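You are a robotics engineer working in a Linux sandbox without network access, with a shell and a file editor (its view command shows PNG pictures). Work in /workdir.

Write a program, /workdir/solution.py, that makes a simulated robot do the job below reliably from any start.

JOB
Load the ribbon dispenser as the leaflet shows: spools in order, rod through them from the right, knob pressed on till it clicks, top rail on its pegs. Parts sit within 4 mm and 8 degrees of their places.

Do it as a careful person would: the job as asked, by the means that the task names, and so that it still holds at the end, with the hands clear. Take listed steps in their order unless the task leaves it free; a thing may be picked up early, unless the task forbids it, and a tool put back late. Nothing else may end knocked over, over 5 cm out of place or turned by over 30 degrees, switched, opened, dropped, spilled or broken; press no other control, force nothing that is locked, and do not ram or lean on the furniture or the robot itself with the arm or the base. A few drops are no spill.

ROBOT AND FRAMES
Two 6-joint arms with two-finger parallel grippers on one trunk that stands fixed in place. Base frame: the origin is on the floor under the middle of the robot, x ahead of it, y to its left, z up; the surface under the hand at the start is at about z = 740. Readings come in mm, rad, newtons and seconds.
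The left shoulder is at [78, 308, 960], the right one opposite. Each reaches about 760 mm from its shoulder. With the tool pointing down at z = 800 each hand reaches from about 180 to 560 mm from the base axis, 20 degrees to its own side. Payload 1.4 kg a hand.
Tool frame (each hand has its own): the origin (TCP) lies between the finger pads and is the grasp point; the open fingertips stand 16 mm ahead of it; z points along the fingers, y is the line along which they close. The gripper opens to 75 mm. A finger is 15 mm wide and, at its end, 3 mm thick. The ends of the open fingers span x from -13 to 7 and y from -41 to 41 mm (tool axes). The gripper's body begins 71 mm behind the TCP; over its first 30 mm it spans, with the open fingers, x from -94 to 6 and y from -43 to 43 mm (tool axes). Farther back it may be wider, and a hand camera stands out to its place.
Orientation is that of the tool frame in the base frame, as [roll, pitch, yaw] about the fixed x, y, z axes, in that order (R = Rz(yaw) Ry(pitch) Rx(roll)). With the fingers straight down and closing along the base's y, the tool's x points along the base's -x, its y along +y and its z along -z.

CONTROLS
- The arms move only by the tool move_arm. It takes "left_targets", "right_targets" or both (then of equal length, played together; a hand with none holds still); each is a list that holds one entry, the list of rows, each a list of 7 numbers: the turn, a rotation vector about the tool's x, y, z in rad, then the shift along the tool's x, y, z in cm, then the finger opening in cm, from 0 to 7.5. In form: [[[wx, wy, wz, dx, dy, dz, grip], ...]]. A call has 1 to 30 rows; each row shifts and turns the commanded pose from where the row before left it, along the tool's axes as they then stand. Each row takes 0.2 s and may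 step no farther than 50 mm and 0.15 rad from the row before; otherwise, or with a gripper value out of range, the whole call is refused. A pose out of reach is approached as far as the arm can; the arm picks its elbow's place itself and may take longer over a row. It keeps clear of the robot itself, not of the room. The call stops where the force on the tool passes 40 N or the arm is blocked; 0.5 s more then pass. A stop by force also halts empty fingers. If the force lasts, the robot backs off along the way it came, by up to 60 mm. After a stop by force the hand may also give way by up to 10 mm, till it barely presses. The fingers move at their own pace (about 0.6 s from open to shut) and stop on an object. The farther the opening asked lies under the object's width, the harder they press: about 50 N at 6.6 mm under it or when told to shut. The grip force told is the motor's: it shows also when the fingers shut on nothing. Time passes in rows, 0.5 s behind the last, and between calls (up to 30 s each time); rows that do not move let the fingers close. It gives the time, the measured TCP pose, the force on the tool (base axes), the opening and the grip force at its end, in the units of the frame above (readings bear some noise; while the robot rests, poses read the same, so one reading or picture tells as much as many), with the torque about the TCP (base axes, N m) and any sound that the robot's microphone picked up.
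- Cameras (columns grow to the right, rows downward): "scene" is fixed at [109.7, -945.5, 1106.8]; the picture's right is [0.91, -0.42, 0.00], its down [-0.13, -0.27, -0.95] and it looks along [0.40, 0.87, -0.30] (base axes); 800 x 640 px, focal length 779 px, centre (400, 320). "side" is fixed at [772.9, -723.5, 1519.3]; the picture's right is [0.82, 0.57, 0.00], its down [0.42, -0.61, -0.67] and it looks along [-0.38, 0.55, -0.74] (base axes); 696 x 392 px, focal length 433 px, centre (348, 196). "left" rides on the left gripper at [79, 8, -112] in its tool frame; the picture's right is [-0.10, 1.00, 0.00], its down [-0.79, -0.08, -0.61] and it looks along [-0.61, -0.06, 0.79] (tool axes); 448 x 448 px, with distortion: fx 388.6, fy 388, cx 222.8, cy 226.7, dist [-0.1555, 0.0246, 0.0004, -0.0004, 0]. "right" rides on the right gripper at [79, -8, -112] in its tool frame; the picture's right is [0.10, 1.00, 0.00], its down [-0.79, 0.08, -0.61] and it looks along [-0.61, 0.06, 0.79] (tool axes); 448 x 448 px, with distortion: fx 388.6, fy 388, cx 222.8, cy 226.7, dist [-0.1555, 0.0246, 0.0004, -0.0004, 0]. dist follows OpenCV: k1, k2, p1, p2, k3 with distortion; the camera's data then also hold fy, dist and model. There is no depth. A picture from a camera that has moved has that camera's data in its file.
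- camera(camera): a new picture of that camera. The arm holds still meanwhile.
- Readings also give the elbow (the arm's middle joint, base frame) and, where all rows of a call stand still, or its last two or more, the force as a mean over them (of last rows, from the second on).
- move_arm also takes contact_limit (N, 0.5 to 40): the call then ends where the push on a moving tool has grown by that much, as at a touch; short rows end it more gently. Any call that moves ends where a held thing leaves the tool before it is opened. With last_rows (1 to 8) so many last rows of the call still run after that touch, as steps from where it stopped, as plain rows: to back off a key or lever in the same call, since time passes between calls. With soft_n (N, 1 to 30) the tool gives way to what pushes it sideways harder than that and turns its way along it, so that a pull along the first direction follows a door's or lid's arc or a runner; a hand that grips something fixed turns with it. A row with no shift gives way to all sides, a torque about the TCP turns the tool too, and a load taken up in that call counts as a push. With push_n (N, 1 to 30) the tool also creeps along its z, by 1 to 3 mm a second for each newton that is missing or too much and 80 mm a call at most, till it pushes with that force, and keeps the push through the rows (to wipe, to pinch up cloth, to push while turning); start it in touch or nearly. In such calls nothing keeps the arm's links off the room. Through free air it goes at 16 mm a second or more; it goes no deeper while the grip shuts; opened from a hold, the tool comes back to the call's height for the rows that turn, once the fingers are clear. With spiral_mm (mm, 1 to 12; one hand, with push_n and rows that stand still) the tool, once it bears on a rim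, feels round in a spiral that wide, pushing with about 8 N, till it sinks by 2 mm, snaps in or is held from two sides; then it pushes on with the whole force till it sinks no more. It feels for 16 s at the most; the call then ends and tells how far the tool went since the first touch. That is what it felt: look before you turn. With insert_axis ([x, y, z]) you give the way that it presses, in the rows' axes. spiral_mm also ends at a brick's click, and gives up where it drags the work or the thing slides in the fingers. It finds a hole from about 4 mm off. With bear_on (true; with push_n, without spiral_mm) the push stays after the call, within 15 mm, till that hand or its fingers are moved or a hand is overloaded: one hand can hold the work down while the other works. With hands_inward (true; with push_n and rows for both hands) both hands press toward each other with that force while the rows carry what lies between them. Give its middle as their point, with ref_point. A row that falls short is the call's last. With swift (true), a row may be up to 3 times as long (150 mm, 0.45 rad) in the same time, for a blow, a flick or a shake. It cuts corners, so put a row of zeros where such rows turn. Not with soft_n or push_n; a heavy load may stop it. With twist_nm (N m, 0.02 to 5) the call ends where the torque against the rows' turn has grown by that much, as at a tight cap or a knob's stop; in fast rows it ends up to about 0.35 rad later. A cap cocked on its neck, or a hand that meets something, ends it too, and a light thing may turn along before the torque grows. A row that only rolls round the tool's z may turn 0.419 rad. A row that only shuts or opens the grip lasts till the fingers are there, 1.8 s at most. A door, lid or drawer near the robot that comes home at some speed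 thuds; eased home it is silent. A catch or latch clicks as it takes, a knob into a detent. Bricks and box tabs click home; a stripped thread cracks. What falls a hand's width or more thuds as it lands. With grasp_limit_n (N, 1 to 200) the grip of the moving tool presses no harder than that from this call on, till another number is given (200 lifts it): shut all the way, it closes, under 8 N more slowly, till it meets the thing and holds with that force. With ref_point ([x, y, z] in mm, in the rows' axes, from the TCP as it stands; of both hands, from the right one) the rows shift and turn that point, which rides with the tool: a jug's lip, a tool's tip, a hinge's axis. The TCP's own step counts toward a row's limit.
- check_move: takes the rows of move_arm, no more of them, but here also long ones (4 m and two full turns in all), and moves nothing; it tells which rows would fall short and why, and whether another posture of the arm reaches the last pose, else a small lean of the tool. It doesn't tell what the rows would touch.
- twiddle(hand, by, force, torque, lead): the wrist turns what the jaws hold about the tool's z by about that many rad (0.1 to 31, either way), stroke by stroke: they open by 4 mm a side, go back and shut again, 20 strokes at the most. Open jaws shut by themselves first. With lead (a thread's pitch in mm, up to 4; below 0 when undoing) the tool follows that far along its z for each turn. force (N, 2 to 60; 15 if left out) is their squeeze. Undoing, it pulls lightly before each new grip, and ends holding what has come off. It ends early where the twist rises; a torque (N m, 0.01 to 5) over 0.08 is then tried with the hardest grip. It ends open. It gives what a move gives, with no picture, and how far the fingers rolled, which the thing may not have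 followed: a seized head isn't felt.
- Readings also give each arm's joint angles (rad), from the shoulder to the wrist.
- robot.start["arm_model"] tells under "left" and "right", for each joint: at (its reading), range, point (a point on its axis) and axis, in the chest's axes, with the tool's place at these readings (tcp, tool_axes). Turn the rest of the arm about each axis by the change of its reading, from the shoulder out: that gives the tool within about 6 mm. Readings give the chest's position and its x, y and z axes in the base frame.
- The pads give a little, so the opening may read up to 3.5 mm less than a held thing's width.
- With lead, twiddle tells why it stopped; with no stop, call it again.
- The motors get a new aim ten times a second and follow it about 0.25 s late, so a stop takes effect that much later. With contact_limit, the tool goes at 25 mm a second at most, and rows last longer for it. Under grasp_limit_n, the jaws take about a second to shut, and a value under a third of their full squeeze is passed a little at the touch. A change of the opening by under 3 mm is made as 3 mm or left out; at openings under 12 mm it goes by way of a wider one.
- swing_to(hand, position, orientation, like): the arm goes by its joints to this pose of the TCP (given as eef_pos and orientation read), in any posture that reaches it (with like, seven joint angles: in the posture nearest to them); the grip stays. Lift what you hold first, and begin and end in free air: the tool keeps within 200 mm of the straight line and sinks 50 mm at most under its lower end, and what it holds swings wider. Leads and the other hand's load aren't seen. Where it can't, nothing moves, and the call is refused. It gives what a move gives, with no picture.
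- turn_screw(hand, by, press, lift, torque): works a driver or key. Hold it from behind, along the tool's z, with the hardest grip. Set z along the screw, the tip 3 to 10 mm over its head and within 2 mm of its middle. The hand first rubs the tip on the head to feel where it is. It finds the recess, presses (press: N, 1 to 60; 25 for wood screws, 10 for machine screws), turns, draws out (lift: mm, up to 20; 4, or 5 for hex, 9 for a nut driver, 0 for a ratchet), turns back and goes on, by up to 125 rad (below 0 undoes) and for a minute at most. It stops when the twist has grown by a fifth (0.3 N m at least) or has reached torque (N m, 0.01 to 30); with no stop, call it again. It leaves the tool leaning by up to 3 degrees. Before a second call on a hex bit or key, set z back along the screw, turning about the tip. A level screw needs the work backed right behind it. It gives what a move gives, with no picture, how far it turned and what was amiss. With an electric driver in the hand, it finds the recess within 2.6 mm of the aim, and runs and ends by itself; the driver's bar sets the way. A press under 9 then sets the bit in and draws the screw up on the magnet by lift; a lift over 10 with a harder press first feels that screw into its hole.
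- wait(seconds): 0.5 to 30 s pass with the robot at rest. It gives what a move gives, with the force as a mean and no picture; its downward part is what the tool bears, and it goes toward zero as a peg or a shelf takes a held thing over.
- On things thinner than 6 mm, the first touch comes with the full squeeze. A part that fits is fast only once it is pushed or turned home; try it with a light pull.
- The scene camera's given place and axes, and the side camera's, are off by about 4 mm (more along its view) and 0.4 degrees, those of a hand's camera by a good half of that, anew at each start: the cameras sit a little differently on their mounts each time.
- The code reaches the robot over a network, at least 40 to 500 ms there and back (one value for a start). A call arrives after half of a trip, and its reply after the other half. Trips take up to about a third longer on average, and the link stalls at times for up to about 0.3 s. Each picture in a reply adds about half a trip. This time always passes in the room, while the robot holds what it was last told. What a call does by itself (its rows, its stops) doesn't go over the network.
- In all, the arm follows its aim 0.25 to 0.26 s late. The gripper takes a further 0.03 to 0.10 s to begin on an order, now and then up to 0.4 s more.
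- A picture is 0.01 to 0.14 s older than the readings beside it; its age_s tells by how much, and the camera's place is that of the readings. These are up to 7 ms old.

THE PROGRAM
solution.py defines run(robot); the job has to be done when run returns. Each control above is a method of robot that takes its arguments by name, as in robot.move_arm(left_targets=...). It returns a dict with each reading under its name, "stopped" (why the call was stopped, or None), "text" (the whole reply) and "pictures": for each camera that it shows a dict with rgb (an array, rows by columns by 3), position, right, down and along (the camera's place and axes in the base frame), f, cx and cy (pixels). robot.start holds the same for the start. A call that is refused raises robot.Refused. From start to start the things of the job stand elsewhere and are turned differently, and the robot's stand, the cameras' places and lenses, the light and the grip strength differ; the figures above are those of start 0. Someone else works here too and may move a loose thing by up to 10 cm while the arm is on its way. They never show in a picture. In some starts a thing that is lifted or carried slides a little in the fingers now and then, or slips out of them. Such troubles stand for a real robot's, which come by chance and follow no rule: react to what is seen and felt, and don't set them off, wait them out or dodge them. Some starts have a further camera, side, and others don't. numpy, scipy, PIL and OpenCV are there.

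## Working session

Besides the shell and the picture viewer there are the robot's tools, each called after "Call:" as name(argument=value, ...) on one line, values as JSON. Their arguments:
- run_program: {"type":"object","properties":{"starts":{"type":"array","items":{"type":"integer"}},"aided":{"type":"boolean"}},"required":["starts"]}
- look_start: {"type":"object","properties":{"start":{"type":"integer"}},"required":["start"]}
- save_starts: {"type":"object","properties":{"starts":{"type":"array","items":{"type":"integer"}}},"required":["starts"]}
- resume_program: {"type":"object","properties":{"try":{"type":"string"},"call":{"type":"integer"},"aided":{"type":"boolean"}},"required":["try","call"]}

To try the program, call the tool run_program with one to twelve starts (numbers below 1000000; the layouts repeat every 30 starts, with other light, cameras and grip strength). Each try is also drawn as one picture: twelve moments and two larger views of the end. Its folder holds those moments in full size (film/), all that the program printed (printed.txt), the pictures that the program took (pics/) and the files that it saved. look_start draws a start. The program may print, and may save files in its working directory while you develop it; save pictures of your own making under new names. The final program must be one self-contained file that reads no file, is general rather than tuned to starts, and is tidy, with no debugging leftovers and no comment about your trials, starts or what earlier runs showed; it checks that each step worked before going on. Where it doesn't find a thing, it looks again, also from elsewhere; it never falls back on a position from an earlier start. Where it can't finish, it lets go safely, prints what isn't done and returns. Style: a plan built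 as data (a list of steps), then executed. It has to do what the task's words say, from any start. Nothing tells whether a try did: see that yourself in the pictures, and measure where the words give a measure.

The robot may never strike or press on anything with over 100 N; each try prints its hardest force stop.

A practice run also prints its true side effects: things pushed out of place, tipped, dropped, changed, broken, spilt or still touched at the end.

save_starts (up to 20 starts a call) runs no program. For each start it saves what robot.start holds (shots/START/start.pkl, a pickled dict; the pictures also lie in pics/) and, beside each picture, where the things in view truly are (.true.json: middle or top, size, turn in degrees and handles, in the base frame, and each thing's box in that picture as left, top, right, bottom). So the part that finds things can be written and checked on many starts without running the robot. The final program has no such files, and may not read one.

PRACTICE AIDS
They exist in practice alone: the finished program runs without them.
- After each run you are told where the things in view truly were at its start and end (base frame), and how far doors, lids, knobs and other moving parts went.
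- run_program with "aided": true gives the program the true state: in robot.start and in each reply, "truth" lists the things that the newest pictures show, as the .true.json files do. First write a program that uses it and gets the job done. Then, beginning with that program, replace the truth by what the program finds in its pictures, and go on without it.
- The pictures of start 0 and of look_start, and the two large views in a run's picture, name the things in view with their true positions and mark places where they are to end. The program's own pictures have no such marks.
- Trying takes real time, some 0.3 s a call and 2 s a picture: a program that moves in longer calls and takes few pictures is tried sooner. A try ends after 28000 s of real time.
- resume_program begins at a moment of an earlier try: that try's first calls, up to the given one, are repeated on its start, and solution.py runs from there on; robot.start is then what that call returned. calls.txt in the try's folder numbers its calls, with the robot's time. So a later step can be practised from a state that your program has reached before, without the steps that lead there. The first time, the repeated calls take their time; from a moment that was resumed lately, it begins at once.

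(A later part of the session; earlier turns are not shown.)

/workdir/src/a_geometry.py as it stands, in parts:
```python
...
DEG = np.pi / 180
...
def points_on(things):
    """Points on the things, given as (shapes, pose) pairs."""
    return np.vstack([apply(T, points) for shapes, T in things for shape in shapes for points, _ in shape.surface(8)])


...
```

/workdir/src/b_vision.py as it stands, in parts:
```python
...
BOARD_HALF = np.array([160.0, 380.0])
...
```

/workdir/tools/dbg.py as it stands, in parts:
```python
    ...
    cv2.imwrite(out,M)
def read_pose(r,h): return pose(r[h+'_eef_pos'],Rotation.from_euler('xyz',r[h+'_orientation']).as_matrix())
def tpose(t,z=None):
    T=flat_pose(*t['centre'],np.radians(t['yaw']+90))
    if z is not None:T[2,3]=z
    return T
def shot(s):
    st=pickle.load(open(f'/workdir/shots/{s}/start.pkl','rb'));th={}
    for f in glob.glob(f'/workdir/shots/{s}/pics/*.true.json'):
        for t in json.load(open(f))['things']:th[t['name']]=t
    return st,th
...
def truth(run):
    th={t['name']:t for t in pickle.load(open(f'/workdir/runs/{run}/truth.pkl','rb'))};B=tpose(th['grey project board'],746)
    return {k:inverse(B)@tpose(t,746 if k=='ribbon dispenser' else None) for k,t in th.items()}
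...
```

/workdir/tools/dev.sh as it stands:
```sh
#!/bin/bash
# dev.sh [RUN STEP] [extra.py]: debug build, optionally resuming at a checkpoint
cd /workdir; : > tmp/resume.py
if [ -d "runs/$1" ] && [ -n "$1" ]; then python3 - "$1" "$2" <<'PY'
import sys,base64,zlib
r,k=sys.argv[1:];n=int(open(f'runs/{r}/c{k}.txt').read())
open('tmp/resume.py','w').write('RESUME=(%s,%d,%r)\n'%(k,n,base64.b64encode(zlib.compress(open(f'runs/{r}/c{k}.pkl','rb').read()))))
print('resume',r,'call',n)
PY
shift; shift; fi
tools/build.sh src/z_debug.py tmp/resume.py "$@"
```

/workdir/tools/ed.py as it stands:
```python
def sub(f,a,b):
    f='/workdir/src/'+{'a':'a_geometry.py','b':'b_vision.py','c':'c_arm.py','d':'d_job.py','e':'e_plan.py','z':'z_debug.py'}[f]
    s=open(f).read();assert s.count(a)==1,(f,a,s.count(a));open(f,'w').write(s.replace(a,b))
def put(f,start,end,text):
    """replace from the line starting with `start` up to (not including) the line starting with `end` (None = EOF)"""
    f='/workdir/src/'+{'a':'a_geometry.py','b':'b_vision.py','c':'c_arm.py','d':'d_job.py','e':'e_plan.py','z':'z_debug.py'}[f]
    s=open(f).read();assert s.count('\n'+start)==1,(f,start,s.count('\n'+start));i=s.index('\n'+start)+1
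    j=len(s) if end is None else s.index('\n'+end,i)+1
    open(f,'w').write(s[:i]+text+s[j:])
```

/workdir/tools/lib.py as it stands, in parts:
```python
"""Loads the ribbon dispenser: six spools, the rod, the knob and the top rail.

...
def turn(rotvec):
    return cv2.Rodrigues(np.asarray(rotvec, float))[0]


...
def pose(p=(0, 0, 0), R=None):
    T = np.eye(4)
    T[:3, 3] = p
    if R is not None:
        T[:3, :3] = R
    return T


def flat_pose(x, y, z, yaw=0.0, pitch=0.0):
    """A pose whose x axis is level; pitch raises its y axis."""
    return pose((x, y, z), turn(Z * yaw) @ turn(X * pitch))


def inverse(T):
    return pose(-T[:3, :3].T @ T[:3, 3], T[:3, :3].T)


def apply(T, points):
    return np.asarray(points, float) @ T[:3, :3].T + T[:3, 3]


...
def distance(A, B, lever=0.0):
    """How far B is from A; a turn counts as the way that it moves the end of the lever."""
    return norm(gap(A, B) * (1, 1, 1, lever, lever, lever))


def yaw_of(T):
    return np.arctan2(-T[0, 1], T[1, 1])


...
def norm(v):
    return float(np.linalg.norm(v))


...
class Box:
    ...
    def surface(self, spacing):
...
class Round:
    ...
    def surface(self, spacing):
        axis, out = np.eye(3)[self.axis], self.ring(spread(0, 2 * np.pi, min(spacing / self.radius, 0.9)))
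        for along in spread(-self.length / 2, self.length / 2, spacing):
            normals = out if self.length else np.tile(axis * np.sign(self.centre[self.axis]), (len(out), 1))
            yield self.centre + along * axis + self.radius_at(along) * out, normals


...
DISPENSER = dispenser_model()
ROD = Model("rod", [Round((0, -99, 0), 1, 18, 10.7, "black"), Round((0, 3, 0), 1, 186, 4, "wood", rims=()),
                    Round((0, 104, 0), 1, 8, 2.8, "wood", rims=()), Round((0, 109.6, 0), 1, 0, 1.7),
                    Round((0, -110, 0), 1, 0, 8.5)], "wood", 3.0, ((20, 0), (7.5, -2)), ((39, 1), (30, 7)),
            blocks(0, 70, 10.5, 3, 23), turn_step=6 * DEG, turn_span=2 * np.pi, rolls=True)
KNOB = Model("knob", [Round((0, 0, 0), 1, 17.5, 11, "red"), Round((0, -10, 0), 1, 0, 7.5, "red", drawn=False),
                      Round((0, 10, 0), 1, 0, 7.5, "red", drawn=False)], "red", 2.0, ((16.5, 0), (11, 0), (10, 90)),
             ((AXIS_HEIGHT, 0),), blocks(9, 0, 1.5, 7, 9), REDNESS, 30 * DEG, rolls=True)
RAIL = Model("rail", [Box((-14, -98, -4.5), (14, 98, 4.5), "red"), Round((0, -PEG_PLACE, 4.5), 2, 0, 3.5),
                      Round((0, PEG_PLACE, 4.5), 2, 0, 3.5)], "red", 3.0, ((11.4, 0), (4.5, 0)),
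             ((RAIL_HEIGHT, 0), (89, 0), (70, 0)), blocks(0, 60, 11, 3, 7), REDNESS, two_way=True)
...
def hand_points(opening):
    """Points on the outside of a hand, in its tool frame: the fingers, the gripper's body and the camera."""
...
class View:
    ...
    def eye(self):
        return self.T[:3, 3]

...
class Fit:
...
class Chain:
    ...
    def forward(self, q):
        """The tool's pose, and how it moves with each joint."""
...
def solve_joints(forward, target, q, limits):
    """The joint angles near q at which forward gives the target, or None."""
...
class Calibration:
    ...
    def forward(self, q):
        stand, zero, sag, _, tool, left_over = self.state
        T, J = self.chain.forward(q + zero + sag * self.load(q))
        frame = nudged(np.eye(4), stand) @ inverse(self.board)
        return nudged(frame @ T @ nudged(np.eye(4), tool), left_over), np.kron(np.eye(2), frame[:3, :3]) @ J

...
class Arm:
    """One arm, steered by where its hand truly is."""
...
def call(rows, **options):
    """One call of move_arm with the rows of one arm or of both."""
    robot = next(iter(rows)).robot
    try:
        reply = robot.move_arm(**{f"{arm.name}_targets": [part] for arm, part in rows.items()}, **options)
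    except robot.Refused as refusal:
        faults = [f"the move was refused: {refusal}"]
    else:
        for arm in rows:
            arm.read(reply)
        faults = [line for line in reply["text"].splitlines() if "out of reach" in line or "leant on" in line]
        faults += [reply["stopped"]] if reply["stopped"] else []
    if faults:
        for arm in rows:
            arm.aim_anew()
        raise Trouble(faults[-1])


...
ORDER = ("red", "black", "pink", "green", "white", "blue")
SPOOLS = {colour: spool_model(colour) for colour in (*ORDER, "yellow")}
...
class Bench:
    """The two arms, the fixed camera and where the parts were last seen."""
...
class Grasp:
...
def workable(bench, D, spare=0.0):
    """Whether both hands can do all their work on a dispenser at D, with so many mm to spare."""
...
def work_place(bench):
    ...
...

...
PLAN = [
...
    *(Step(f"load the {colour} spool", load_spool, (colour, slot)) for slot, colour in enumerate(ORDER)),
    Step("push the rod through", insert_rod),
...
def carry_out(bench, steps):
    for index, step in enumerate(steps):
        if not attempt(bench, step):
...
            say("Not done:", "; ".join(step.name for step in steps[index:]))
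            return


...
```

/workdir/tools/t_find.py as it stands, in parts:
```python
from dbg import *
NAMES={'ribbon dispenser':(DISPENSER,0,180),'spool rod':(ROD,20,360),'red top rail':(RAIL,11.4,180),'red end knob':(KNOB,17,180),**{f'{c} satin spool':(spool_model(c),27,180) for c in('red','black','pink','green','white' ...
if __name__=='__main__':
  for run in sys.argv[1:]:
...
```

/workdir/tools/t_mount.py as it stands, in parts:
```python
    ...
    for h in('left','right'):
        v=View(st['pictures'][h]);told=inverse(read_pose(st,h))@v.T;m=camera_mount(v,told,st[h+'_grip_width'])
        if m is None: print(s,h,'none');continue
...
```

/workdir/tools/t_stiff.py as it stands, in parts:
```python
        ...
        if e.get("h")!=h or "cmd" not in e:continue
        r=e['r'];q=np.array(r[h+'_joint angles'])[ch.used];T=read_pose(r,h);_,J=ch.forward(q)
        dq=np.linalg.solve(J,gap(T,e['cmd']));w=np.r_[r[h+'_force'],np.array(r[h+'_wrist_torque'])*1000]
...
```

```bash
    """Where the part can be laid down: in its holder, or else on a free spot of the board."""
    home, points = bench.homes[model], points_on([(model.shapes, np.eye(4))])
    if cKDTree(points_on(bench.others(model))).query(apply(home, points))[0].min() > 8:
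        yield home
    clutter = cKDTree(points_on(bench.obstacles(model)))
    spots = sorted(np.mgrid[-90:91:45, -270:271:45].reshape(2, -1).T, key=lambda spot: norm(spot - home[:2, 3]))
    for x, y in spots:
        for yaw in (0, 45, -45, 135, -135):
            T = flat_pose(x, y, 0.5 - points[:, 2].min(), yaw * DEG)
            there = apply(T, points)
            if (np.abs(there[:, :2]) < BOARD_HALF - 15).all() and clutter.query(there)[0].min() > 20:
                yield T


def landing_for(bench, arm, model, place, grasp):
    """How the part, held at the grasp, can be set down at the place: level, or a little tipped if it is short."""
    for pitch in (0, 15, -15) if model.rolls and model is not ROD else (0,):
        if hold := hold_for(bench, arm, model, place @ flat_pose(0, 0, abs(pitch) / 6, 0, pitch * DEG), [grasp]):
            return hold[1] @ grasp.T
    return None


def put_down(bench, arm, hand):
    arm.go(shifted(hand, 15 * Z))
    arm.ease(shifted(hand, Z), step=3)
    let_go(bench, arm)


def lay_ready(bench, worker, model, grasps):
    """Moves a part that lies awkwardly to where the worker can use one of the grasps on it."""
    picks = [(arm, grasp) for arm in (worker, bench.other(worker)) for grasp in SPARE_GRASPS[model]
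             if hold_for(bench, arm, model, bench.places[model], [grasp])]
    goals = (place for place in spare_places(bench, model) if picks and hold_for(bench, worker, model, place, grasps))
    for place, (arm, grasp) in ((place, pick) for place in goals for pick in picks):
        if (hand := landing_for(bench, arm, model, place, grasp)) is not None:
            bench.park(bench.other(arm))
            before = bench.places[model]
            if look_closely(bench, arm, model, [grasp]) and before[:3, 1] @ bench.places[model][:3, 1] > 0:
                grip(bench, arm, model, [grasp])
                put_down(bench, arm, hand)
            return bench.park(*[arm] * (arm is not worker))
    raise Trouble(f"no hand can get hold of the {model.name} where it lies")


def take(bench, arm, model, grasps):
    """Gets the part into the hand at one of the grasps, after laying it ready if need be."""
    for _ in range(4):
        if look_closely(bench, arm, model, grasps):
            return grip(bench, arm, model, grasps)
        lay_ready(bench, arm, model, grasps)
    raise Trouble(f"the {model.name} doesn't come to lie right")


def free_hands(bench):
    """Backs the hands out of their work; a part that isn't fitted is laid down again."""
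    for arm in bench.arms:
        arm.read(bench.robot.wait(seconds=0.5))
        if not still_held(arm):
            arm.held = None
        if arm.held and arm.way_out is not None:
            way_out, arm.way_out = arm.way_out, None
            arm.move(way_out, step=8)
        if arm.held is DISPENSER:
            arm.ease(flat_pose(*(arm.T @ arm.in_hand)[:2, 3], 0, yaw_of(arm.T @ arm.in_hand)) @ inverse(arm.in_hand), 3)
        if arm.held in (None, DISPENSER, *bench.fitted):
            let_go(bench, arm)
    for arm in bench.arms:
        if model := arm.held:
            bench.park(bench.other(arm))
            grasp = Grasp(inverse(arm.in_hand), arm.grasp.width, arm.grasp.force)
            hands = (landing_for(bench, arm, model, place, grasp) for place in spare_places(bench, model))
            hand = next((hand for hand in hands if hand is not None), None)
            if hand is None:
                raise Trouble(f"there is no place to lay the {model.name} down")
            put_down(bench, arm, hand)
    bench.park(*bench.arms)


# ------------------------------------------------------------------------------------ getting ready

def find_bearings(bench):
    """Finds the board in the fixed camera's picture and sets both arms up to work in its frame."""
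    view = View(bench.robot.camera(camera="scene")["pictures"]["scene"])
    told, board = view.T, find_board(view)
    if board is None:
        raise Trouble("the board doesn't show")
    view.T = inverse(board) @ told
    doubt = carried(view.eye) @ np.diag(np.square([8, 8, 4, 0.01, 0.01, 0.02])) @ carried(view.eye).T
    pose_from_grid(view, doubt + np.diag(np.square([4, 4, 4, 0.005, 0.005, 0.005])))
    board, bench.scene_pose = told @ inverse(view.T), view.T
    bench.board = flat_pose(*board[:2, 3], BOARD_TOP, yaw_of(board))
    bench.left, bench.right = bench.arms = [Arm(bench.robot, name, bench.board) for name in ("left", "right")]


def slot_place(slot):
    return (2.5 - slot) * SLOT_PITCH


def workable(bench, D, spare=0.0):
    """Whether both hands can do all their work on a dispenser at D, with so many mm to spare."""
    def within(arm, y, z, grasp, lean=0):
        hand = D @ pose((0, y, z), turn(-Y * lean * DEG)) @ grasp.T
        ways = (X - Y, Y - X) if spare else (X,)
        return arm.reaches(*(shifted(hand, spare * way) for way in ways)) and is_free(hand, grasp.opening, clutter)

    left, right, clutter = bench.left, bench.right, bench.obstacles(DISPENSER, *bench.fitted)
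    near = apply(inverse(D), points_on(clutter))
    beside = np.linalg.norm(np.maximum(np.abs(near[:, :2]) - (40, 95), 0), axis=1) < 20 + spare
    in_line = (np.abs(near[:, 0]) < 25) & (np.abs(near[:, 1] + 110) < 240) & (near[:, 2] > 26)
    return (abs(yaw_of(D)) < 8 * DEG and not (beside | in_line).any()
            and all(within(left, slot_place(slot), AXIS_HEIGHT + rise, SPOOL_GRASPS[slot], 15)
                    for slot, rise in ((0, 0), (0, 70), (5, 0), (5, 55)))
            and within(left, 110, AXIS_HEIGHT, KNOB_GRASP)
            and all(within(right, y, AXIS_HEIGHT, ROD_GRASP) for y in (20, -225))
            and all(within(right, 0, z, RAIL_GRASPS[0]) for z in (RAIL_HEIGHT, 105)))


def work_place(bench):
    handy = apply(inverse(bench.board), (370, -90, BOARD_TOP))
    places = sorted((flat_pose(x, y, 0) for x in range(-100, 41, 15) for y in range(-45, 76, 15)),
                    key=lambda T: norm(T[:3, 3] - handy))
    for spare in (8.0, 3.0, 0.0):
        for T in places:
            if workable(bench, T, spare):
                return T
    raise Trouble("there is no place for the dispenser that both hands reach")


def label_shows(view, D):
    """Whether the side of the dispenser that faces the camera has the red lettering in its middle."""
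    spots = np.mgrid[40:41, -55:56, 3:11].reshape(3, -1).T * (np.sign(apply(inverse(D), view.eye)[0]), 1, 1)
    uv, ok = view.project(apply(D, spots))
    if ok.mean() < 0.8:
        raise Trouble("the dispenser's side is out of view")
    redness, aside = np.log(view.pick(view.rgb, uv) + 10) @ REDNESS[:, 0], np.abs(spots[:, 1])
    return redness[ok & (aside < 17)].mean() - np.median(redness[ok & (aside > 22)]) > 0.07


def look_at_dispenser(bench):
    """Measures the dispenser from one of its long sides and, while it is empty, finds out which is its front."""
    arm = bench.right
    for _ in range(3):
        D = bench.places[DISPENSER]
        yaw = wrapped(yaw_of(D) - 0.4, np.pi) + 0.4
        arm.go(sight(arm, apply(D, 15 * Z), 260, (yaw / DEG, wrapped(yaw + np.pi) / DEG)))
        if bench.follow(DISPENSER, [view := arm.look()]) < 15:
            D = bench.places[DISPENSER]
            if not bench.fitted and label_shows(view, D) != (apply(inverse(D), view.eye)[0] < 0):
                bench.set_place(DISPENSER, D @ flat_pose(0, 0, 0, np.pi))
            return bench.places[DISPENSER]
    raise Trouble("the dispenser doesn't stay in one place")


def carry_plan(bench, D, goal):
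    """A hand, a grasp, and the dispenser's way to the goal or as far round toward it as the wrist turns."""
    clutter, plans = cKDTree(points_on(bench.obstacles(DISPENSER, *bench.fitted))[:, :2]), []
    middles = sorted(np.mgrid[-60:61:20, -40:61:20].reshape(2, -1).T,
                     key=lambda spot: norm(spot - goal[:2, 3]) - 8 * min(clutter.query(spot)[0], 130))
    for arm in (bench.right, bench.left):
        grasps = [grasp for grasp in DISPENSER_GRASPS if hold_for(bench, arm, DISPENSER, D, [grasp])]
        for grasp, middle, sense in ((g, m, s) for g in grasps for m in middles[:2] for s in (1, -1)):
            whole, way = sense * (-sense * yaw_of(D) % (2 * np.pi)), [D]
            for yaw in yaw_of(D) + np.linspace(0, whole, int(abs(whole) / 0.25) + 2):
                if not arm.reaches(flat_pose(*middle, 16, yaw) @ grasp.T):
                    break
                way.append(flat_pose(*middle, 0, yaw))
            else:
                way += [goal] * arm.reaches(goal @ grasp.T, goal @ pose(60 * Z) @ grasp.T)
            cost = 10 * abs(yaw_of(way[-1])) + (way[-1] is not goal) + 0.01 * len(way)
            plans.append((cost + 15 * (grasp.width > 58) + 0.1 * grasp.T[2, 2], arm, grasp, way))
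        if plans:
            return min(plans, key=lambda plan: plan[0])[1:]
    raise Trouble("the dispenser is out of reach")


def set_up_dispenser(bench):
    """Turns and moves the dispenser till its front faces the robot at a place where both hands can work."""
    for _ in range(5):
        bench.park(bench.left)
        D = look_at_dispenser(bench)
        if workable(bench, D):
            return bench.park(bench.right)
        arm, grasp, way = carry_plan(bench, D, work_place(bench))
        bench.park(bench.other(arm))
        if look_closely(bench, arm, DISPENSER, [grasp]) and distance(D, bench.places[DISPENSER], 50) < 15:
            grip(bench, arm, DISPENSER, [grasp])
            arm.move(shifted(arm.T, 18 * Z), step=8)
            arm.move(*(shifted(T, 18 * Z) @ grasp.T for T in way[1:]), step=30)
            arm.move(way[-1] @ grasp.T, step=4)
            let_go(bench, arm)
    raise Trouble("the dispenser doesn't get to face the robot")


# ---------------------------------------------------------------------------------------- the loading

# Sideways and upward shifts, in mm, for further tries at a hole.
NUDGES = ((0, 0), (0, 1.5), (1.5, 0), (0, -1.5), (-1.5, 0))


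def seat(bench, y, z=AXIS_HEIGHT):
    return bench.places[DISPENSER] @ pose((0, y, z))


def in_dispenser(bench, arm, y=0.0):
    """Where the point of the held part that lies so far along its axis is, in the dispenser's frame."""
    return apply(inverse(bench.places[DISPENSER]) @ arm.T @ arm.in_hand, y * Y)


def track_dispenser(bench, views, within=12):
    if (moved := bench.follow(DISPENSER, views)) > within:
        raise Trouble(f"the dispenser has moved by {moved:.0f} mm")


def sits_at(bench, model, place, within=3.0):
    """Whether the part was last seen at the place, to that many mm and to 5 degrees."""
    T = bench.places[model]
    straight = abs(T[:3, 1] @ place[:3, 1]) if model.two_way else T[:3, 1] @ place[:3, 1]
    return distance(T, place) < within and straight > np.cos(5 * DEG)


def confirm(bench, model, views, place):
    """Checks in the views that the part sits at its place in the dispenser."""
    if not (bench.note(model, bench.measure(model, views, place)) and sits_at(bench, model, place)):
        bench.fitted.discard(model)
        raise Trouble(f"the {model.name} doesn't sit in its place")
    bench.fitted.add(model)


def load_spool(bench, colour, slot):
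    arm, spool, y = bench.left, SPOOLS[colour], slot_place(slot)

    def hand(aside, rise):
        return seat(bench, y + aside, AXIS_HEIGHT + rise) @ lean @ inverse(arm.in_hand)

    if sits_at(bench, spool, seat(bench, y)):
        return bench.fitted.add(spool)
    bench.park(bench.right)
    take(bench, arm, spool, [SPOOL_GRASPS[slot]])
    for lean in (pose(R=turn(-Y * roll * DEG)) for roll in (0, 8, 15, -8, 22)):
        if arm.reaches(hand(0, 0), hand(0, 55)):
            break
    aside = (-8, -4, -4, -4, -4, 2)[slot]
    arm.go(arm.above(hand(aside, 65), 0))
    check_hold(bench, arm, [view := arm.look()])
    track_dispenser(bench, [view])
    arm.move(hand(aside, 26), step=12)
    for aside in (1.2, 2.2, 0.0, 3.0):
        arm.settle(hand(0, 20))
        check_hold(bench, arm, [view := arm.look()])
        track_dispenser(bench, [view])
        arm.settle(hand(aside, 18), within=0.9)
        arm.ease(hand(aside - 1, 8), step=1.0)
        if in_dispenser(bench, arm)[2] < AXIS_HEIGHT + 12:
            break
    else:
        raise Trouble(f"the {spool.name} stays on top of a divider")
    arm.ease(hand(0, 4 if slot == 5 else 1), step=3)
    let_go(bench, arm, np.array([0, -2 if slot == 0 else 0, 45]))
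    track_dispenser(bench, [view := arm.look()])
    confirm(bench, spool, [view], seat(bench, y))


def insert_rod(bench):
    """Pushes the rod home while the left hand's camera watches; the right hand keeps hold of its head."""
    arm, watcher = bench.right, bench.left

    def hand(tip, across=0.0, up=0.0):
        return seat(bench, tip - ROD_TIP) @ pose((across, 0, up)) @ inverse(arm.in_hand)

    def watch(y, reach, yaws):
        watcher.go(sight(watcher, apply(seat(bench, y), 0 * Y), reach, yaws))

    def tip():
        return in_dispenser(bench, arm, ROD_TIP)

    bench.park(watcher)
    bench.fitted.discard(ROD)
    take(bench, arm, ROD, [ROD_GRASP])
    outside = -PLATE_OUTSIDE - 25
    if tip()[1] < -PLATE_OUTSIDE or norm(tip()[::2] - (0, AXIS_HEIGHT)) > 8:
        arm.go(arm.above(hand(outside), 110))
        watch(-110, 270, (-30, -45, -15, -60))
        track_dispenser(bench, [watcher.look()])
        arm.move(hand(outside), step=15)
        for _ in range(3):
            arm.settle(hand(outside))
            before, views = tip(), [arm.look(), watcher.look(), bench.scene()]
            check_hold(bench, arm, views)
            track_dispenser(bench, views[:2])
            if norm(tip() - before) < 10:
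                break
        arm.settle(hand(outside + 19))
    arm.way_out = hand(outside)
    watch(80, 230, (-45, -60, -30, -90))
    for depth in [y for y in (-70, -20, 30, 68, 92) if y > tip()[1]] + [ROD_TIP + ROD_MIDDLE]:
        for nudge in NUDGES:
            arm.ease(hand(depth, *nudge), step=4)
            track_dispenser(bench, [view := watcher.look()], 60)
            log("rod", depth, nudge, tip())
            if tip()[1] > depth - 4:
                break
            arm.ease(hand(tip()[1] - 12), step=4)
            check_hold(bench, arm, [arm.look(), watcher.look(), bench.scene()])
        else:
            raise Trouble("the rod doesn't go through")
    check_hold(bench, arm, [arm.look(), view, bench.scene()])
    log("rod in", tip())
    if abs(in_dispenser(bench, arm)[1] - ROD_MIDDLE) > 5:
        raise Trouble("the rod's head doesn't come up to the dispenser")
    arm.way_out, bench.places[ROD] = None, arm.T @ arm.in_hand
    bench.fitted.add(ROD)


def squeeze_together(bench):
    """Presses the hands toward each other along the rod, ever harder, till a click is heard; tells if it was."""
    D, last = seat(bench, 0), 0
    bench.left.sounds = []
    for force in (6, 11, 15, 19, 23, 27, 31, 35, 0):
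        clicked = any(word in sound for sound in bench.left.sounds for word in ("snap", "click"))
        force *= not clicked
        play({arm: arm.strained(D[:3, 3], -arm.side * last * D[:3, 1], -arm.side * force * D[:3, 1])
              for arm in bench.arms})
        log("press", force, in_dispenser(bench, bench.left, -10), in_dispenser(bench, bench.right, ROD_TIP), bench.left.force, bench.right.force)
        if not force:
            return clicked
        last = force


def press_knob(bench):
    """The left hand presses the knob on the rod's tip while the right hand backs the rod's head."""
    arm, holder = bench.left, bench.right

    def hand(face, across=0.0, up=0.0):
        return seat(bench, face + 10) @ pose((across, 0, up)) @ inverse(arm.in_hand)

    if KNOB in bench.fitted:
        return
    if holder.held is not ROD:
        insert_rod(bench)
    take(bench, arm, KNOB, [KNOB_GRASP])
    arm.move(shifted(arm.T, 20 * Z), step=8)
    arm.set_grip(0, grasp_limit_n=60)
    arm.go(hand(135, up=40))
    check_hold(bench, arm, [view := arm.look()])
    track_dispenser(bench, [view])
    arm.way_out = hand(125)
    arm.move(hand(125), step=10)
    for nudge in NUDGES:
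        arm.settle(hand(115))
        check_hold(bench, arm, [view := arm.look()])
        track_dispenser(bench, [view])
        arm.settle(hand(112, *nudge))
        arm.ease(hand(95, *nudge), step=2)
        log("on", in_dispenser(bench, arm, -10), in_dispenser(bench, holder, ROD_TIP))
        if in_dispenser(bench, holder, ROD_TIP)[1] - in_dispenser(bench, arm, -10)[1] > 6:
            break
    else:
        raise Trouble("the knob doesn't slip over the rod's tip")
    if not squeeze_together(bench):
        raise Trouble("the knob doesn't click")
    bench.fitted.add(KNOB)
    let_go(bench, arm, np.array([0, 20, 45]))


def fit_rail(bench):
    arm = bench.right

    def hand(height, along=0.0, across=0.0):
        return seat(bench, along, height) @ pose(across * X) @ way_round @ inverse(arm.in_hand)

    def ends():
        return np.array([in_dispenser(bench, arm, y) for y in (-PEG_PLACE, PEG_PLACE)])

    def look():
        views = [arm.look(), bench.scene()]
        check_hold(bench, arm, views)
        track_dispenser(bench, views[:1])

    if sits_at(bench, RAIL, seat(bench, 0, RAIL_HEIGHT), 2):
        return bench.fitted.add(RAIL)
    bench.park(bench.left)
    take(bench, arm, RAIL, RAIL_GRASPS)
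    way_round = np.eye(4)
    arm.go(hand(108))
    look()
    for nudge in NUDGES:
        arm.settle(hand(97))
        look()
        arm.settle(hand(94, *nudge), within=0.7)
        log("rail", *ends())
        arm.ease(hand(84, *nudge), step=1.0)
        log("rail", *ends())
        look()
        log("rail", *ends())
        if ends()[:, 2].max() < 88.5:
            break
    else:
        raise Trouble("the rail stays on top of a peg")
    arm.ease(hand(RAIL_HEIGHT - 2), step=1.0)
    log("rail", *ends(), arm.force)
    let_go(bench, arm)
    track_dispenser(bench, [view := arm.look()])
    confirm(bench, RAIL, [view, bench.scene()], seat(bench, 0, RAIL_HEIGHT))


def centre_rod(bench):
    """Sets the rod, with the knob on it, in the middle of its play, and lets go of its head."""
    arm, watcher = bench.right, bench.left
    if arm.held is ROD:
        for _ in range(3):
            track_dispenser(bench, [view := watcher.look()])
            fit = bench.measure(KNOB, [view, bench.scene()], seat(bench, ROD_MIDDLE + KNOB_ON_ROD))
            off = apply(inverse(seat(bench, ROD_MIDDLE + KNOB_ON_ROD)), fit.T[:3, 3])[1]
            log("centre", off, in_dispenser(bench, arm))
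            if not fit.sure or abs(off) < 1:
                break
            arm.ease(shifted(arm.T, -off * seat(bench, 0)[:3, 1]), step=1.0)
        let_go(bench, arm, np.array([0, -8, 55]))


def inspect(bench):
    """Looks at the loaded dispenser from both ends, and takes the hands away."""
    views = []
    for arm in bench.arms:
        bench.park(bench.other(arm))
        arm.go(sight(arm, apply(seat(bench, 70 * arm.side), 0 * Y), 260, -arm.side * np.array([45, 60, 30, 90])))
        views.append(arm.look())
    bench.park(*bench.arms)
    views.append(bench.scene())
    track_dispenser(bench, views, 200)
    seats = {**{SPOOLS[colour]: seat(bench, slot_place(slot)) for slot, colour in enumerate(ORDER)},
             ROD: seat(bench, ROD_MIDDLE), KNOB: seat(bench, ROD_MIDDLE + KNOB_ON_ROD), RAIL: seat(bench, 0, RAIL_HEIGHT)}
    for model, place in seats.items():
        bench.note(model, bench.measure(model, views, place))
        log("final", model.name, gap(place, bench.places[model]) * U)
        if not sits_at(bench, model, place, 4):
            raise Trouble(f"the {model.name} doesn't sit in its place")
EOF
cat > ../src/e_plan.py <<'EOF'


# --------------------------------------------------------------------------------------------- the plan

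@dataclass
class Step:
    name: str
    action: object
    arguments: tuple = ()
    on_dispenser: bool = True
    tries: int = 5


PLAN = [
    Step("find the board", find_bearings, on_dispenser=False),
    Step("find the parts", Bench.survey, on_dispenser=False, tries=2),
    Step("turn the dispenser to face the robot", set_up_dispenser, on_dispenser=False),
    *(Step(f"load the {colour} spool", load_spool, (colour, slot)) for slot, colour in enumerate(ORDER)),
    Step("push the rod through", insert_rod),
    Step("press the knob on", press_knob),
    Step("centre the rod", centre_rod),
    Step("put the rail on its pegs", fit_rail),
    Step("check the whole", inspect, tries=2),
]


def say(*words):
    print(*words)


def recover(bench, step):
    """Frees the hands and takes stock, so that the step can begin afresh."""
    if bench.homes:
        free_hands(bench)
        bench.survey()
    if step.on_dispenser and not workable(bench, bench.places[DISPENSER]):
        set_up_dispenser(bench)


def attempt(bench, step):
    for count in range(step.tries):
        try:
            if count:
                recover(bench, step)
            step.action(bench, *step.arguments)
            return True
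        except Trouble as trouble:
            say(f"{step.name}: {trouble}")
    return False


def stand_down(bench):
    """Lays down what the hands hold and takes them away."""
    for _ in range(3):
        try:
            return bench.arms and free_hands(bench)
        except Trouble as trouble:
            say(f"freeing the hands: {trouble}")


def carry_out(bench, steps):
    for index, step in enumerate(steps):
        if not attempt(bench, step):
            stand_down(bench)
            say("Not done:", "; ".join(step.name for step in steps[index:]))
            return


def run(robot):
    carry_out(Bench(robot), PLAN)
EOF
python3 - <<'EOF'
from ed import *
sub('c','def strained(self, point, force, last_force):','def strained(self, point, last_force, force):')
sub('z','''def play(aims,**o):
    t=_play(aims,**o)''','''def play(aims):
    t=_play(aims)''')
sub('z','CLASSES={c.__name__:c for c in(Bench,Arm,Chain,Calibration)}','CLASSES={c.__name__:c for c in(Bench,Arm,Chain,Calibration,Grasp)}')
sub('z',"def say(*a):log('SAY',*a);_print(*a)","""def say(*a):
    log('SAY',*a);_print(str(NOW[0]),*[str(x)[:110] for x in a])
def _wrap(name):
    f=globals()[name]
    def g(*a,**o):
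        log(' >',name,*[x.name for x in a if hasattr(x,'name')]);return f(*a,**o)
    globals()[name]=g
for _n in('lay_ready','free_hands','grip','put_down','recover','carry_plan'):_wrap(_n)""")
sub('z',"log('  FIND',m.name,f.T[:3,3].round(1),'yaw',float(yaw_of(f.T)/DEG),","log('  FIND',m.name,f.T[:3,3].round(1),'yaw',float(yaw_of(f.T)/DEG),'pitch',float(np.arcsin(f.T[2,1])/DEG),")
EOF
./dev.sh
```

```text
(no output)
```

```bash
cd /workdir/tools && cat > fake.py <<'EOF'
"""kinematic mock: fake.py layouts... [drop=part,x,y,yaw,rest] [rand=seed]"""
import lib
from dbg import *
import traceback
NAMES={'ribbon dispenser':DISPENSER,'spool rod':ROD,'red top rail':RAIL,'red end knob':KNOB,**{c+' satin spool':m for c,m in SPOOLS.items()}}
class Refused(Exception):pass
class V:
    def __init__(s,T):s.T=T;s.eye=T[:3,3]
class Fake:
    Refused=Refused
    def __init__(s,n):
        s.start,th=shot(n);s.B=tpose(th['grey project board'],746);s.world={}
        for k,m in NAMES.items():
            p=apply(inverse(s.B),th[k]['centre'])
            s.world[m]=flat_pose(p[0],p[1],0,np.radians(th[k]['yaw']-th['grey project board']['yaw'])) if m is DISPENSER else flat_pose(*p)
        s.cmd={h:read_pose(s.start,h) for h in('left','right')};s.q={h:np.array(s.start[h+'_joint angles']) for h in s.cmd}
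        s.open={h:75. for h in s.cmd};s.held={};s.t=0;s.hits={};s.fitted={};s.drop=None;s.step='';s.near=999;s.calls=0
    def reply(s,stopped=None,text=''):
        r={'stopped':stopped,'text':text}
        for h,T in s.cmd.items():r.update({h+'_eef_pos':T[:3,3],h+'_orientation':Rotation.from_matrix(T[:3,:3]).as_euler('xyz'),h+'_joint angles':s.q[h],h+'_force':[0,0,0],h+'_grip_width':s.open[h]})
        return r
    def hand(s,h):a=s.arms[h];return a.calibration.forward(s.q[h][a.chain.used])[0]
    def wait(s,**k):return s.reply()
    def swing_to(s,**k):return s.reply()
    def move_arm(s,**k):
        s.calls+=1;text=''
        for i in range(len(next(v for n,v in k.items() if 'targ' in n)[0])):
            s.t+=.2
            for h,a in s.arms.items():
                if h+'_targets' not in k:continue
                r=np.array(k[h+'_targets'][0][i]);assert norm(r[3:6])<=5 and norm(r[:3])<=.15 and 0<=r[6]<=7.5
                s.cmd[h]=s.cmd[h]@pose(r[3:6]*10,turn(r[:3]))
                q=solve_joints(a.chain.forward,s.cmd[h],s.q[h][a.chain.used],a.chain.range)
                if q is None:text+='out of reach\n'
                else:s.q[h][a.chain.used]=q
                T=s.hand(h)
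                if r[6]==0 and h not in s.held and s.open[h]>0:
                    m=min(s.world,key=lambda m:np.linalg.norm(apply(s.world[m],(0,-99,0) if m is ROD else (0,0,20) if m is DISPENSER else 0*Z)-apply(T,10*Z)))
                    s.held[h]=(m,inverse(T)@s.world[m]);s.open[h]=57 if m is DISPENSER else {ROD:21,KNOB:21,RAIL:28}.get(m,49);s.z0=T[2,3]
                elif r[6]>0:
                    if h in s.held:
                        m=s.held.pop(h)[0];W=s.world[m];p=apply(inverse(s.world[DISPENSER]),W[:3,3])
                        if m is DISPENSER:s.world[m]=flat_pose(*W[:2,3],0,yaw_of(W))
                        elif abs(p[0])<5 and abs(p[1])<112 and p[2]>30:
                            y={ROD:-2.5,KNOB:105.5,RAIL:0}.get(m,round((p[1]-13.5)/27)*27+13.5);s.fitted[m]=pose((0,y,78.5 if m is RAIL else 40.6));s.world[m]=s.world[DISPENSER]@s.fitted[m]
                        else:s.world[m]=flat_pose(*(W[:3,3]-Z),np.arctan2(-W[0,1],W[1,1]))
                    s.open[h]=r[6]*10
                if s.pressing:text+='heard: snap\n'*(i==0);continue
                skip=[]
                if h in s.held:
                    m,ih=s.held[h];s.world[m]=T@ih;skip=[m]
                    if m is DISPENSER:
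                        for p,L in s.fitted.items():s.world[p]=s.world[m]@L
                        skip+=list(s.fitted)
                    elif s.drop and s.drop[0] is m and T[2,3]>s.z0+40:
                        s.world[m]=s.drop[1];s.drop=None;del s.held[h];s.open[h]=0;return s.reply('left the tool')
                    pts=apply(s.world[m],m.surface[0])
                    for o,W in s.world.items():
                        if o in skip or (o is DISPENSER and abs(apply(inverse(W),s.world[m][:3,3])[0])<6) or (m is ROD and o in s.fitted) or (m is KNOB and o is ROD):continue
                        if inside(pts,o,W):s.hits[(s.step,'held '+m.name,o.name)]=1
                if i%2==0:
                    pts=apply(T,hand_points(s.open[h]+2))
                    if pts[:,2].min()<-2.5:s.hits[(s.step,h,'board')]=round(pts[:,2].min())
                    for o,W in s.world.items():
                        if o not in skip and inside(pts,o,W):s.hits[(s.step,h,o.name)]=s.hits.get((s.step,h,o.name),0)+1
            if i%3==0 and not s.pressing:
                P=[apply(s.hand(h),np.vstack([hand_points(75)[::3],[(-45,0,-z) for z in(100,150,200)]])) for h in s.cmd];d=cKDTree(P[0]).query(P[1])[0].min()
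                if d<s.near:s.near=d;s.nearstep=s.step
        return s.reply(text=text)
def inside(p,o,W):
    if np.linalg.norm(p-W[:3,3],axis=1).min()>125:return False
    p=apply(inverse(W),p)
    for sh in o.shapes:
        if isinstance(sh,Box):
            if ((p>np.add(sh.low,1.5))&(p<np.add(sh.high,-1.5))).all(1).any():return True
        elif sh.length>4:
            d=np.roll(p-sh.centre,-sh.axis,1)
            if ((abs(d[:,0])<sh.length/2-1.5)&(np.hypot(d[:,1],d[:,2])<sh.radius-1.5)).any():return True
    return False
R=None;VERB=False
def f_measure(m,views,guess,*a,**o):
    W=R.world[m]
    if distance(W,guess)>15:return Fit(guess,0,0)
    ax=W[:3,1]*(np.sign(W[:3,1]@guess[:3,1]) if m.turn_span==np.pi else 1)
    return Fit(pose(W[:3,3],turn(np.cross(guess[:3,1],ax))@guess[:3,:3]),1,100,1) if ax@guess[:3,1]>.9 else Fit(guess,0,0)
def f_find(m,views,rests,mid,half,others=()):
    return Fit(R.world[m],1,100,1) if (abs(R.world[m][:2,3]-mid)<half).all() else Fit(np.eye(4),0,0)
def bearings(b):
    b.board=R.B;b.left,b.right=b.arms=[Arm(R,h,R.B) for h in('left','right')];R.arms={a.name:a for a in b.arms}
    for a in b.arms:a.calibration.state[3]=0
_sq=lib.squeeze_together
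def sq(b):R.pressing=True;r=_sq(b);R.pressing=False;return r
_att=lib.attempt
def att(b,st):R.step=st.name;return _att(b,st)
lib.measure=f_measure;lib.find=f_find;lib.camera_mount=lambda *a:None;lib.log=lambda *a:VERB and print(*a);lib.U=U;lib.FRICTION=np.zeros(6)
lib.Arm.look=lambda s:V(s.T@s.mount);lib.Bench.scene=lambda s:None;lib.squeeze_together=sq;lib.attempt=att
lib.label_shows=lambda v,D:apply(inverse(R.world[DISPENSER]),v.eye)[0]<0
lib.hole_shows=lambda v,F:apply(inverse(R.world[KNOB]),F[:3,3])[1]<0
lib.PLAN[0].action=bearings
def trial(n,drop=None,steps=None,setup=None):
    global R
    R=Fake(n);R.pressing=False;R.drop=drop;b=Bench(R);t=time.time()
    if setup:setup(R)
    try:lib.carry_out(b,[lib.PLAN[k] for k in steps] if steps else lib.PLAN)
    except Exception:traceback.print_exc()
    print(n,'t %.0f cpu %.0f'%(R.t,time.time()-t),'fitted',len(R.fitted),'D',R.world[DISPENSER][:2,3].round(),'near %.0f'%R.near,R.nearstep[:12],R.hits or '',flush=True)
    return b
if __name__=='__main__':
    for n in sys.argv[1:]:trial(int(n))
EOF
python3 fake.py 0 1
```

```text
0 t 435 cpu 8 fitted 9 D [-25.  75.] near 50 push the rod 
1 t 436 cpu 8 fitted 9 D [-10.  60.] near 50 push the rod 
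```

```bash
cd /workdir/tools && (python3 fake.py $(seq 2 15) > ../tmp/f1.txt 2>&1 & python3 fake.py $(seq 16 29) > ../tmp/f2.txt 2>&1; wait); cat ../tmp/f1.txt ../tmp/f2.txt | cut -c1-300
```

```text
2 t 406 cpu 6 fitted 9 D [ 5. 15.] near 50 push the rod 
3 t 411 cpu 7 fitted 9 D [-100.  -15.] near 50 push the rod 
4 t 440 cpu 8 fitted 9 D [-10. -45.] near 50 push the rod 
5 t 420 cpu 7 fitted 9 D [-10.  60.] near 50 push the rod 
6 t 437 cpu 8 fitted 9 D [-25. -30.] near 50 push the rod 
7 t 445 cpu 8 fitted 9 D [-70.  45.] near 50 push the rod 
8 t 440 cpu 8 fitted 9 D [-100.  -15.] near 50 push the rod 
9 t 417 cpu 7 fitted 9 D [-25.  75.] near 50 push the rod 
10 t 417 cpu 6 fitted 9 D [-25. -30.] near 50 push the rod 
11 t 413 cpu 6 fitted 9 D [-25. -30.] near 50 push the rod 
12 t 411 cpu 7 fitted 9 D [-100.  -15.] near 50 push the rod 
13 t 411 cpu 7 fitted 9 D [-70.  60.] near 50 push the rod 
14 t 411 cpu 6 fitted 9 D [-10. -30.] near 50 push the rod 
15 t 437 cpu 7 fitted 9 D [-10. -45.] near 50 push the rod 
16 t 427 cpu 8 fitted 9 D [-25.  75.] near 50 push the rod 
17 t 426 cpu 7 fitted 9 D [-10. -45.] near 50 push the rod 
18 t 437 cpu 8 fitted 9 D [-10.  30.] near 50 push the rod 
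19 t 404 cpu 6 fitted 9 D [-10.  15.] near 50 push the rod 
20 t 411 cpu 7 fitted 9 D [-10.  60.] near 50 push the rod 
21 t 413 cpu 6 fitted 9 D [-100.  -15.] near 50 push the rod 
22 t 430 cpu 8 fitted 9 D [-25.  45.] near 50 push the rod 
23 t 409 cpu 6 fitted 9 D [ 35. -45.] near 50 push the rod 
24 t 434 cpu 8 fitted 9 D [-100.  -15.] near 50 push the rod 
25 t 439 cpu 8 fitted 9 D [-10.  30.] near 50 push the rod 
26 t 438 cpu 8 fitted 9 D [5. 0.] near 50 push the rod 
27 t 405 cpu 6 fitted 9 D [-10.  45.] near 50 push the rod 
28 t 438 cpu 8 fitted 9 D [-10. -30.] near 50 push the rod 
29 t 432 cpu 7 fitted 9 D [-55. -15.] near 50 push the rod 
```

```bash
cd /workdir/tools && python3 - <<'EOF'
from ed import *
sub('d','watch(80, 230, (-45, -60, -30, -90))','watch(95, 230, (-45, -60, -30, -90))')
EOF
./dev.sh; cat > fake_drop.py <<'EOF'
import fake,lib
from fake import *
rng=np.random.default_rng(int(sys.argv[1]))
for it in range(int(sys.argv[2])):
    n=int(rng.integers(30));m=[SPOOLS[ORDER[rng.integers(6)]],SPOOLS[ORDER[rng.integers(6)]],ROD,KNOB,RAIL][it%5]
    F=Fake(n);h,p=m.rests[1+rng.integers(len(m.rests)-1)]
    if p==90:p*=rng.choice([-1,1])
    things=[(o.shapes,W) for o,W in F.world.items() if o is not m and o is not DISPENSER]+[(o.holder,flat_pose(*W[:2,3],0)) for o,W in F.world.items()]
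    b=Bench(F);fake.R=F;fake.bearings(b);b.places=dict(F.world);b.homes=dict(F.world)
    things+=[(DISPENSER.shapes,F.world[DISPENSER] if workable(b,F.world[DISPENSER]) else work_place(b))];tree=cKDTree(points_on(things))
    while True:
        T=flat_pose(*(F.world[m][:2,3]+rng.normal(size=2)*55),h,rng.uniform(-np.pi,np.pi)*(1 if m.rolls and m is not ROD else .3),p*DEG);P=apply(T,points_on([(m.shapes,np.eye(4))]))
        if tree.query(P)[0].min()>4 and (abs(T[:2,3])<BOARD_HALF).all():break
    print(m.name,T[:3,3].round(),'yaw %.0f pitch %d'%(yaw_of(T)/DEG,p),end=' :: ');lib.say=lambda *a:print('|',*[x[-60:] for x in a],end=' ') if 'left the tool' not in a[0] else 0
    trial(n,(m,T))
EOF
(python3 fake_drop.py 1 20 > ../tmp/f1.txt 2>&1 & python3 fake_drop.py 2 20 > ../tmp/f2.txt 2>&1; wait); cat ../tmp/f1.txt ../tmp/f2.txt | cut -c1-330
```

```text
green spool [-54. 231.  11.] yaw 15 pitch -90 :: 14 t 478 cpu 8 fitted 9 D [-10. -30.] near 60 push the rod 
black spool [ 23. 178.  11.] yaw 109 pitch -90 :: 4 t 505 cpu 9 fitted 9 D [-10. -45.] near 60 push the rod 
rod [  41. -257.    8.] yaw -53 pitch -2 :: 10 t 480 cpu 8 fitted 9 D [-25. -30.] near 60 push the rod 
knob [-155.  211.   11.] yaw -103 pitch 0 :: | press the knob on: the knob doesn't slip over the rod's tip 2 t 691 cpu 13 fitted 9 D [ 5. 15.] near 55 press the kn 
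rail [ -56. -332.    4.] yaw -38 pitch 0 :: 21 t 451 cpu 7 fitted 9 D [-100.  -15.] near 60 push the rod 
pink spool [77. 85. 11.] yaw 139 pitch 90 :: 1 t 504 cpu 9 fitted 9 D [-10.  60.] near 60 push the rod {('load the pink spool', 'left', 'black spool'): 1}
green spool [141. 373.  25.] yaw -121 pitch 0 :: 12 t 449 cpu 7 fitted 9 D [-100.  -15.] near 60 push the rod 
rod [ 135. -215.    8.] yaw -35 pitch -2 :: 7 t 504 cpu 10 fitted 9 D [-70.  45.] near 60 push the rod 
knob [-111.  257.   11.] yaw -142 pitch 0 :: | press the knob on: the knob doesn't slip over the rod's tip | press the knob on: the rod isn't where it was seen 16 t 751 cpu 19 fitted 9 D [-25.  75.] near 4 press the kn {('press the knob on', 'right', 'rod'): 10}
rail [ -53. -237.    4.] yaw -13 pitch 0 :: 10 t 484 cpu 8 fitted 9 D [-40. -15.] near 60 push the rod 
red spool [ 10. 143.  25.] yaw -19 pitch 0 :: 11 t 448 cpu 7 fitted 9 D [-25. -30.] near 60 push the rod 
pink spool [ 50. 149.  25.] yaw 68 pitch 0 :: 19 t 443 cpu 8 fitted 9 D [-10.  15.] near 60 push the rod 
rod [  49. -300.    8.] yaw -31 pitch -2 :: 3 t 453 cpu 8 fitted 9 D [-100.  -15.] near 60 push the rod 
knob [-119.  187.   10.] yaw 9 pitch -90 :: | press the knob on: the knob doesn't slip over the rod's tip | press the knob on: the rod isn't where it was seen | n: there is no place for the dispenser that both hands reach | n: there is no place for the dispenser that both hands reach | Not done: n; centre the rod; put the rail o
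rail [-159. -289.    4.] yaw -12 pitch 0 :: |  on its pegs: no hand can get hold of the rail where it lies |  on its pegs: no hand can get hold of the rail where it lies |  on its pegs: no hand can get hold of the rail where it lies |  on its pegs: no hand can get hold of the rail where it lies | Not done: put the rail on its pe
black spool [ 13. 132.  11.] yaw 170 pitch 90 :: 28 t 498 cpu 10 fitted 9 D [-10. -30.] near 60 push the rod 
black spool [ 13. 172.  11.] yaw 180 pitch 90 :: 11 t 473 cpu 8 fitted 9 D [-25. -30.] near 60 push the rod 
rod [  48. -283.    8.] yaw 14 pitch -2 :: 11 t 454 cpu 7 fitted 9 D [-25. -30.] near 60 push the rod 
knob [-120.  267.   10.] yaw -46 pitch 90 :: | press the knob on: the knob doesn't slip over the rod's tip 25 t 723 cpu 14 fitted 9 D [-10.  30.] near 55 press the kn 
rail [  13. -299.    4.] yaw -23 pitch 0 :: 29 t 468 cpu 8 fitted 9 D [-55. -15.] near 60 push the rod 
black spool [ 21. 193.  25.] yaw 22 pitch 0 :: 25 t 473 cpu 8 fitted 9 D [-10.  30.] near 60 push the rod 
white spool [-40. 303.  25.] yaw 48 pitch 0 :: | spool: no hand can get hold of the white spool where it lies | spool: no hand can get hold of the white spool where it lies | spool: no hand can get hold of the white spool where it lies | spool: no hand can get hold of the white spool where it lies | Not done: n; centre the rod; 
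rod [ 121. -221.    8.] yaw 30 pitch -2 :: 28 t 496 cpu 9 fitted 9 D [-10. -30.] near 60 push the rod 
knob [-37. 239.  10.] yaw 52 pitch 90 :: | press the knob on: the knob doesn't slip over the rod's tip 20 t 689 cpu 11 fitted 9 D [-10.  60.] near 55 press the kn {('press the knob on', 'right', 'rod'): 11}
rail [ -53. -301.    4.] yaw -7 pitch 0 :: 13 t 448 cpu 8 fitted 9 D [-70.  60.] near 60 push the rod 
pink spool [ 54. 107.  25.] yaw 69 pitch 0 :: 15 t 476 cpu 8 fitted 9 D [-10. -45.] near 60 push the rod 
pink spool [151.  89.  11.] yaw 143 pitch 90 :: 18 t 504 cpu 10 fitted 9 D [-10.  30.] near 60 push the rod 
rod [  95. -282.    8.] yaw -35 pitch -2 :: 9 t 460 cpu 8 fitted 9 D [-25.  75.] near 60 push the rod 
knob [-155.  115.   10.] yaw -4 pitch 90 :: | press the knob on: the knob doesn't slip over the rod's tip 11 t 700 cpu 12 fitted 9 D [-25. -30.] near 55 press the kn 
rail [ -16. -241.    4.] yaw 8 pitch 0 :: 18 t 472 cpu 8 fitted 9 D [-10.  30.] near 60 push the rod 
blue spool [ 27. 174.  25.] yaw 68 pitch 0 :: 15 t 475 cpu 8 fitted 9 D [-10. -45.] near 60 push the rod 
green spool [150. 282.  25.] yaw 145 pitch 0 :: 15 t 480 cpu 9 fitted 9 D [-10. -45.] near 60 push the rod 
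rod [ 158. -249.    8.] yaw 51 pitch -2 :: 1 t 496 cpu 9 fitted 9 D [-10.  60.] near 60 push the rod 
knob [-94. 158.  11.] yaw -41 pitch 0 :: | press the knob on: the knob doesn't slip over the rod's tip 24 t 705 cpu 13 fitted 9 D [-100.  -15.] near 55 press the kn 
rail [ -58. -276.    4.] yaw 32 pitch 0 :: 15 t 473 cpu 9 fitted 9 D [-10. -45.] near 60 push the rod 
pink spool [121. 116.  11.] yaw -106 pitch 90 :: 24 t 502 cpu 11 fitted 9 D [-100.  -15.] near 60 push the rod 
black spool [ 23. 137.  25.] yaw 168 pitch 0 :: 12 t 446 cpu 8 fitted 9 D [-100.  -15.] near 60 push the rod 
rod [  94. -180.    8.] yaw 21 pitch -2 :: 4 t 499 cpu 10 fitted 9 D [-10. -45.] near 60 push the rod 
knob [-123.  201.   10.] yaw 69 pitch -90 :: | press the knob on: the knob doesn't slip over the rod's tip | press the knob on: the rod isn't where it was seen | n: there is no place for the dispenser that both hands reach | n: there is no place for the dispenser that both hands reach | Not done: n; centre the rod; put the rail 
rail [ -47. -204.    4.] yaw 16 pitch 0 :: 9 t 463 cpu 9 fitted 9 D [-25.  75.] near 60 push the rod 
```

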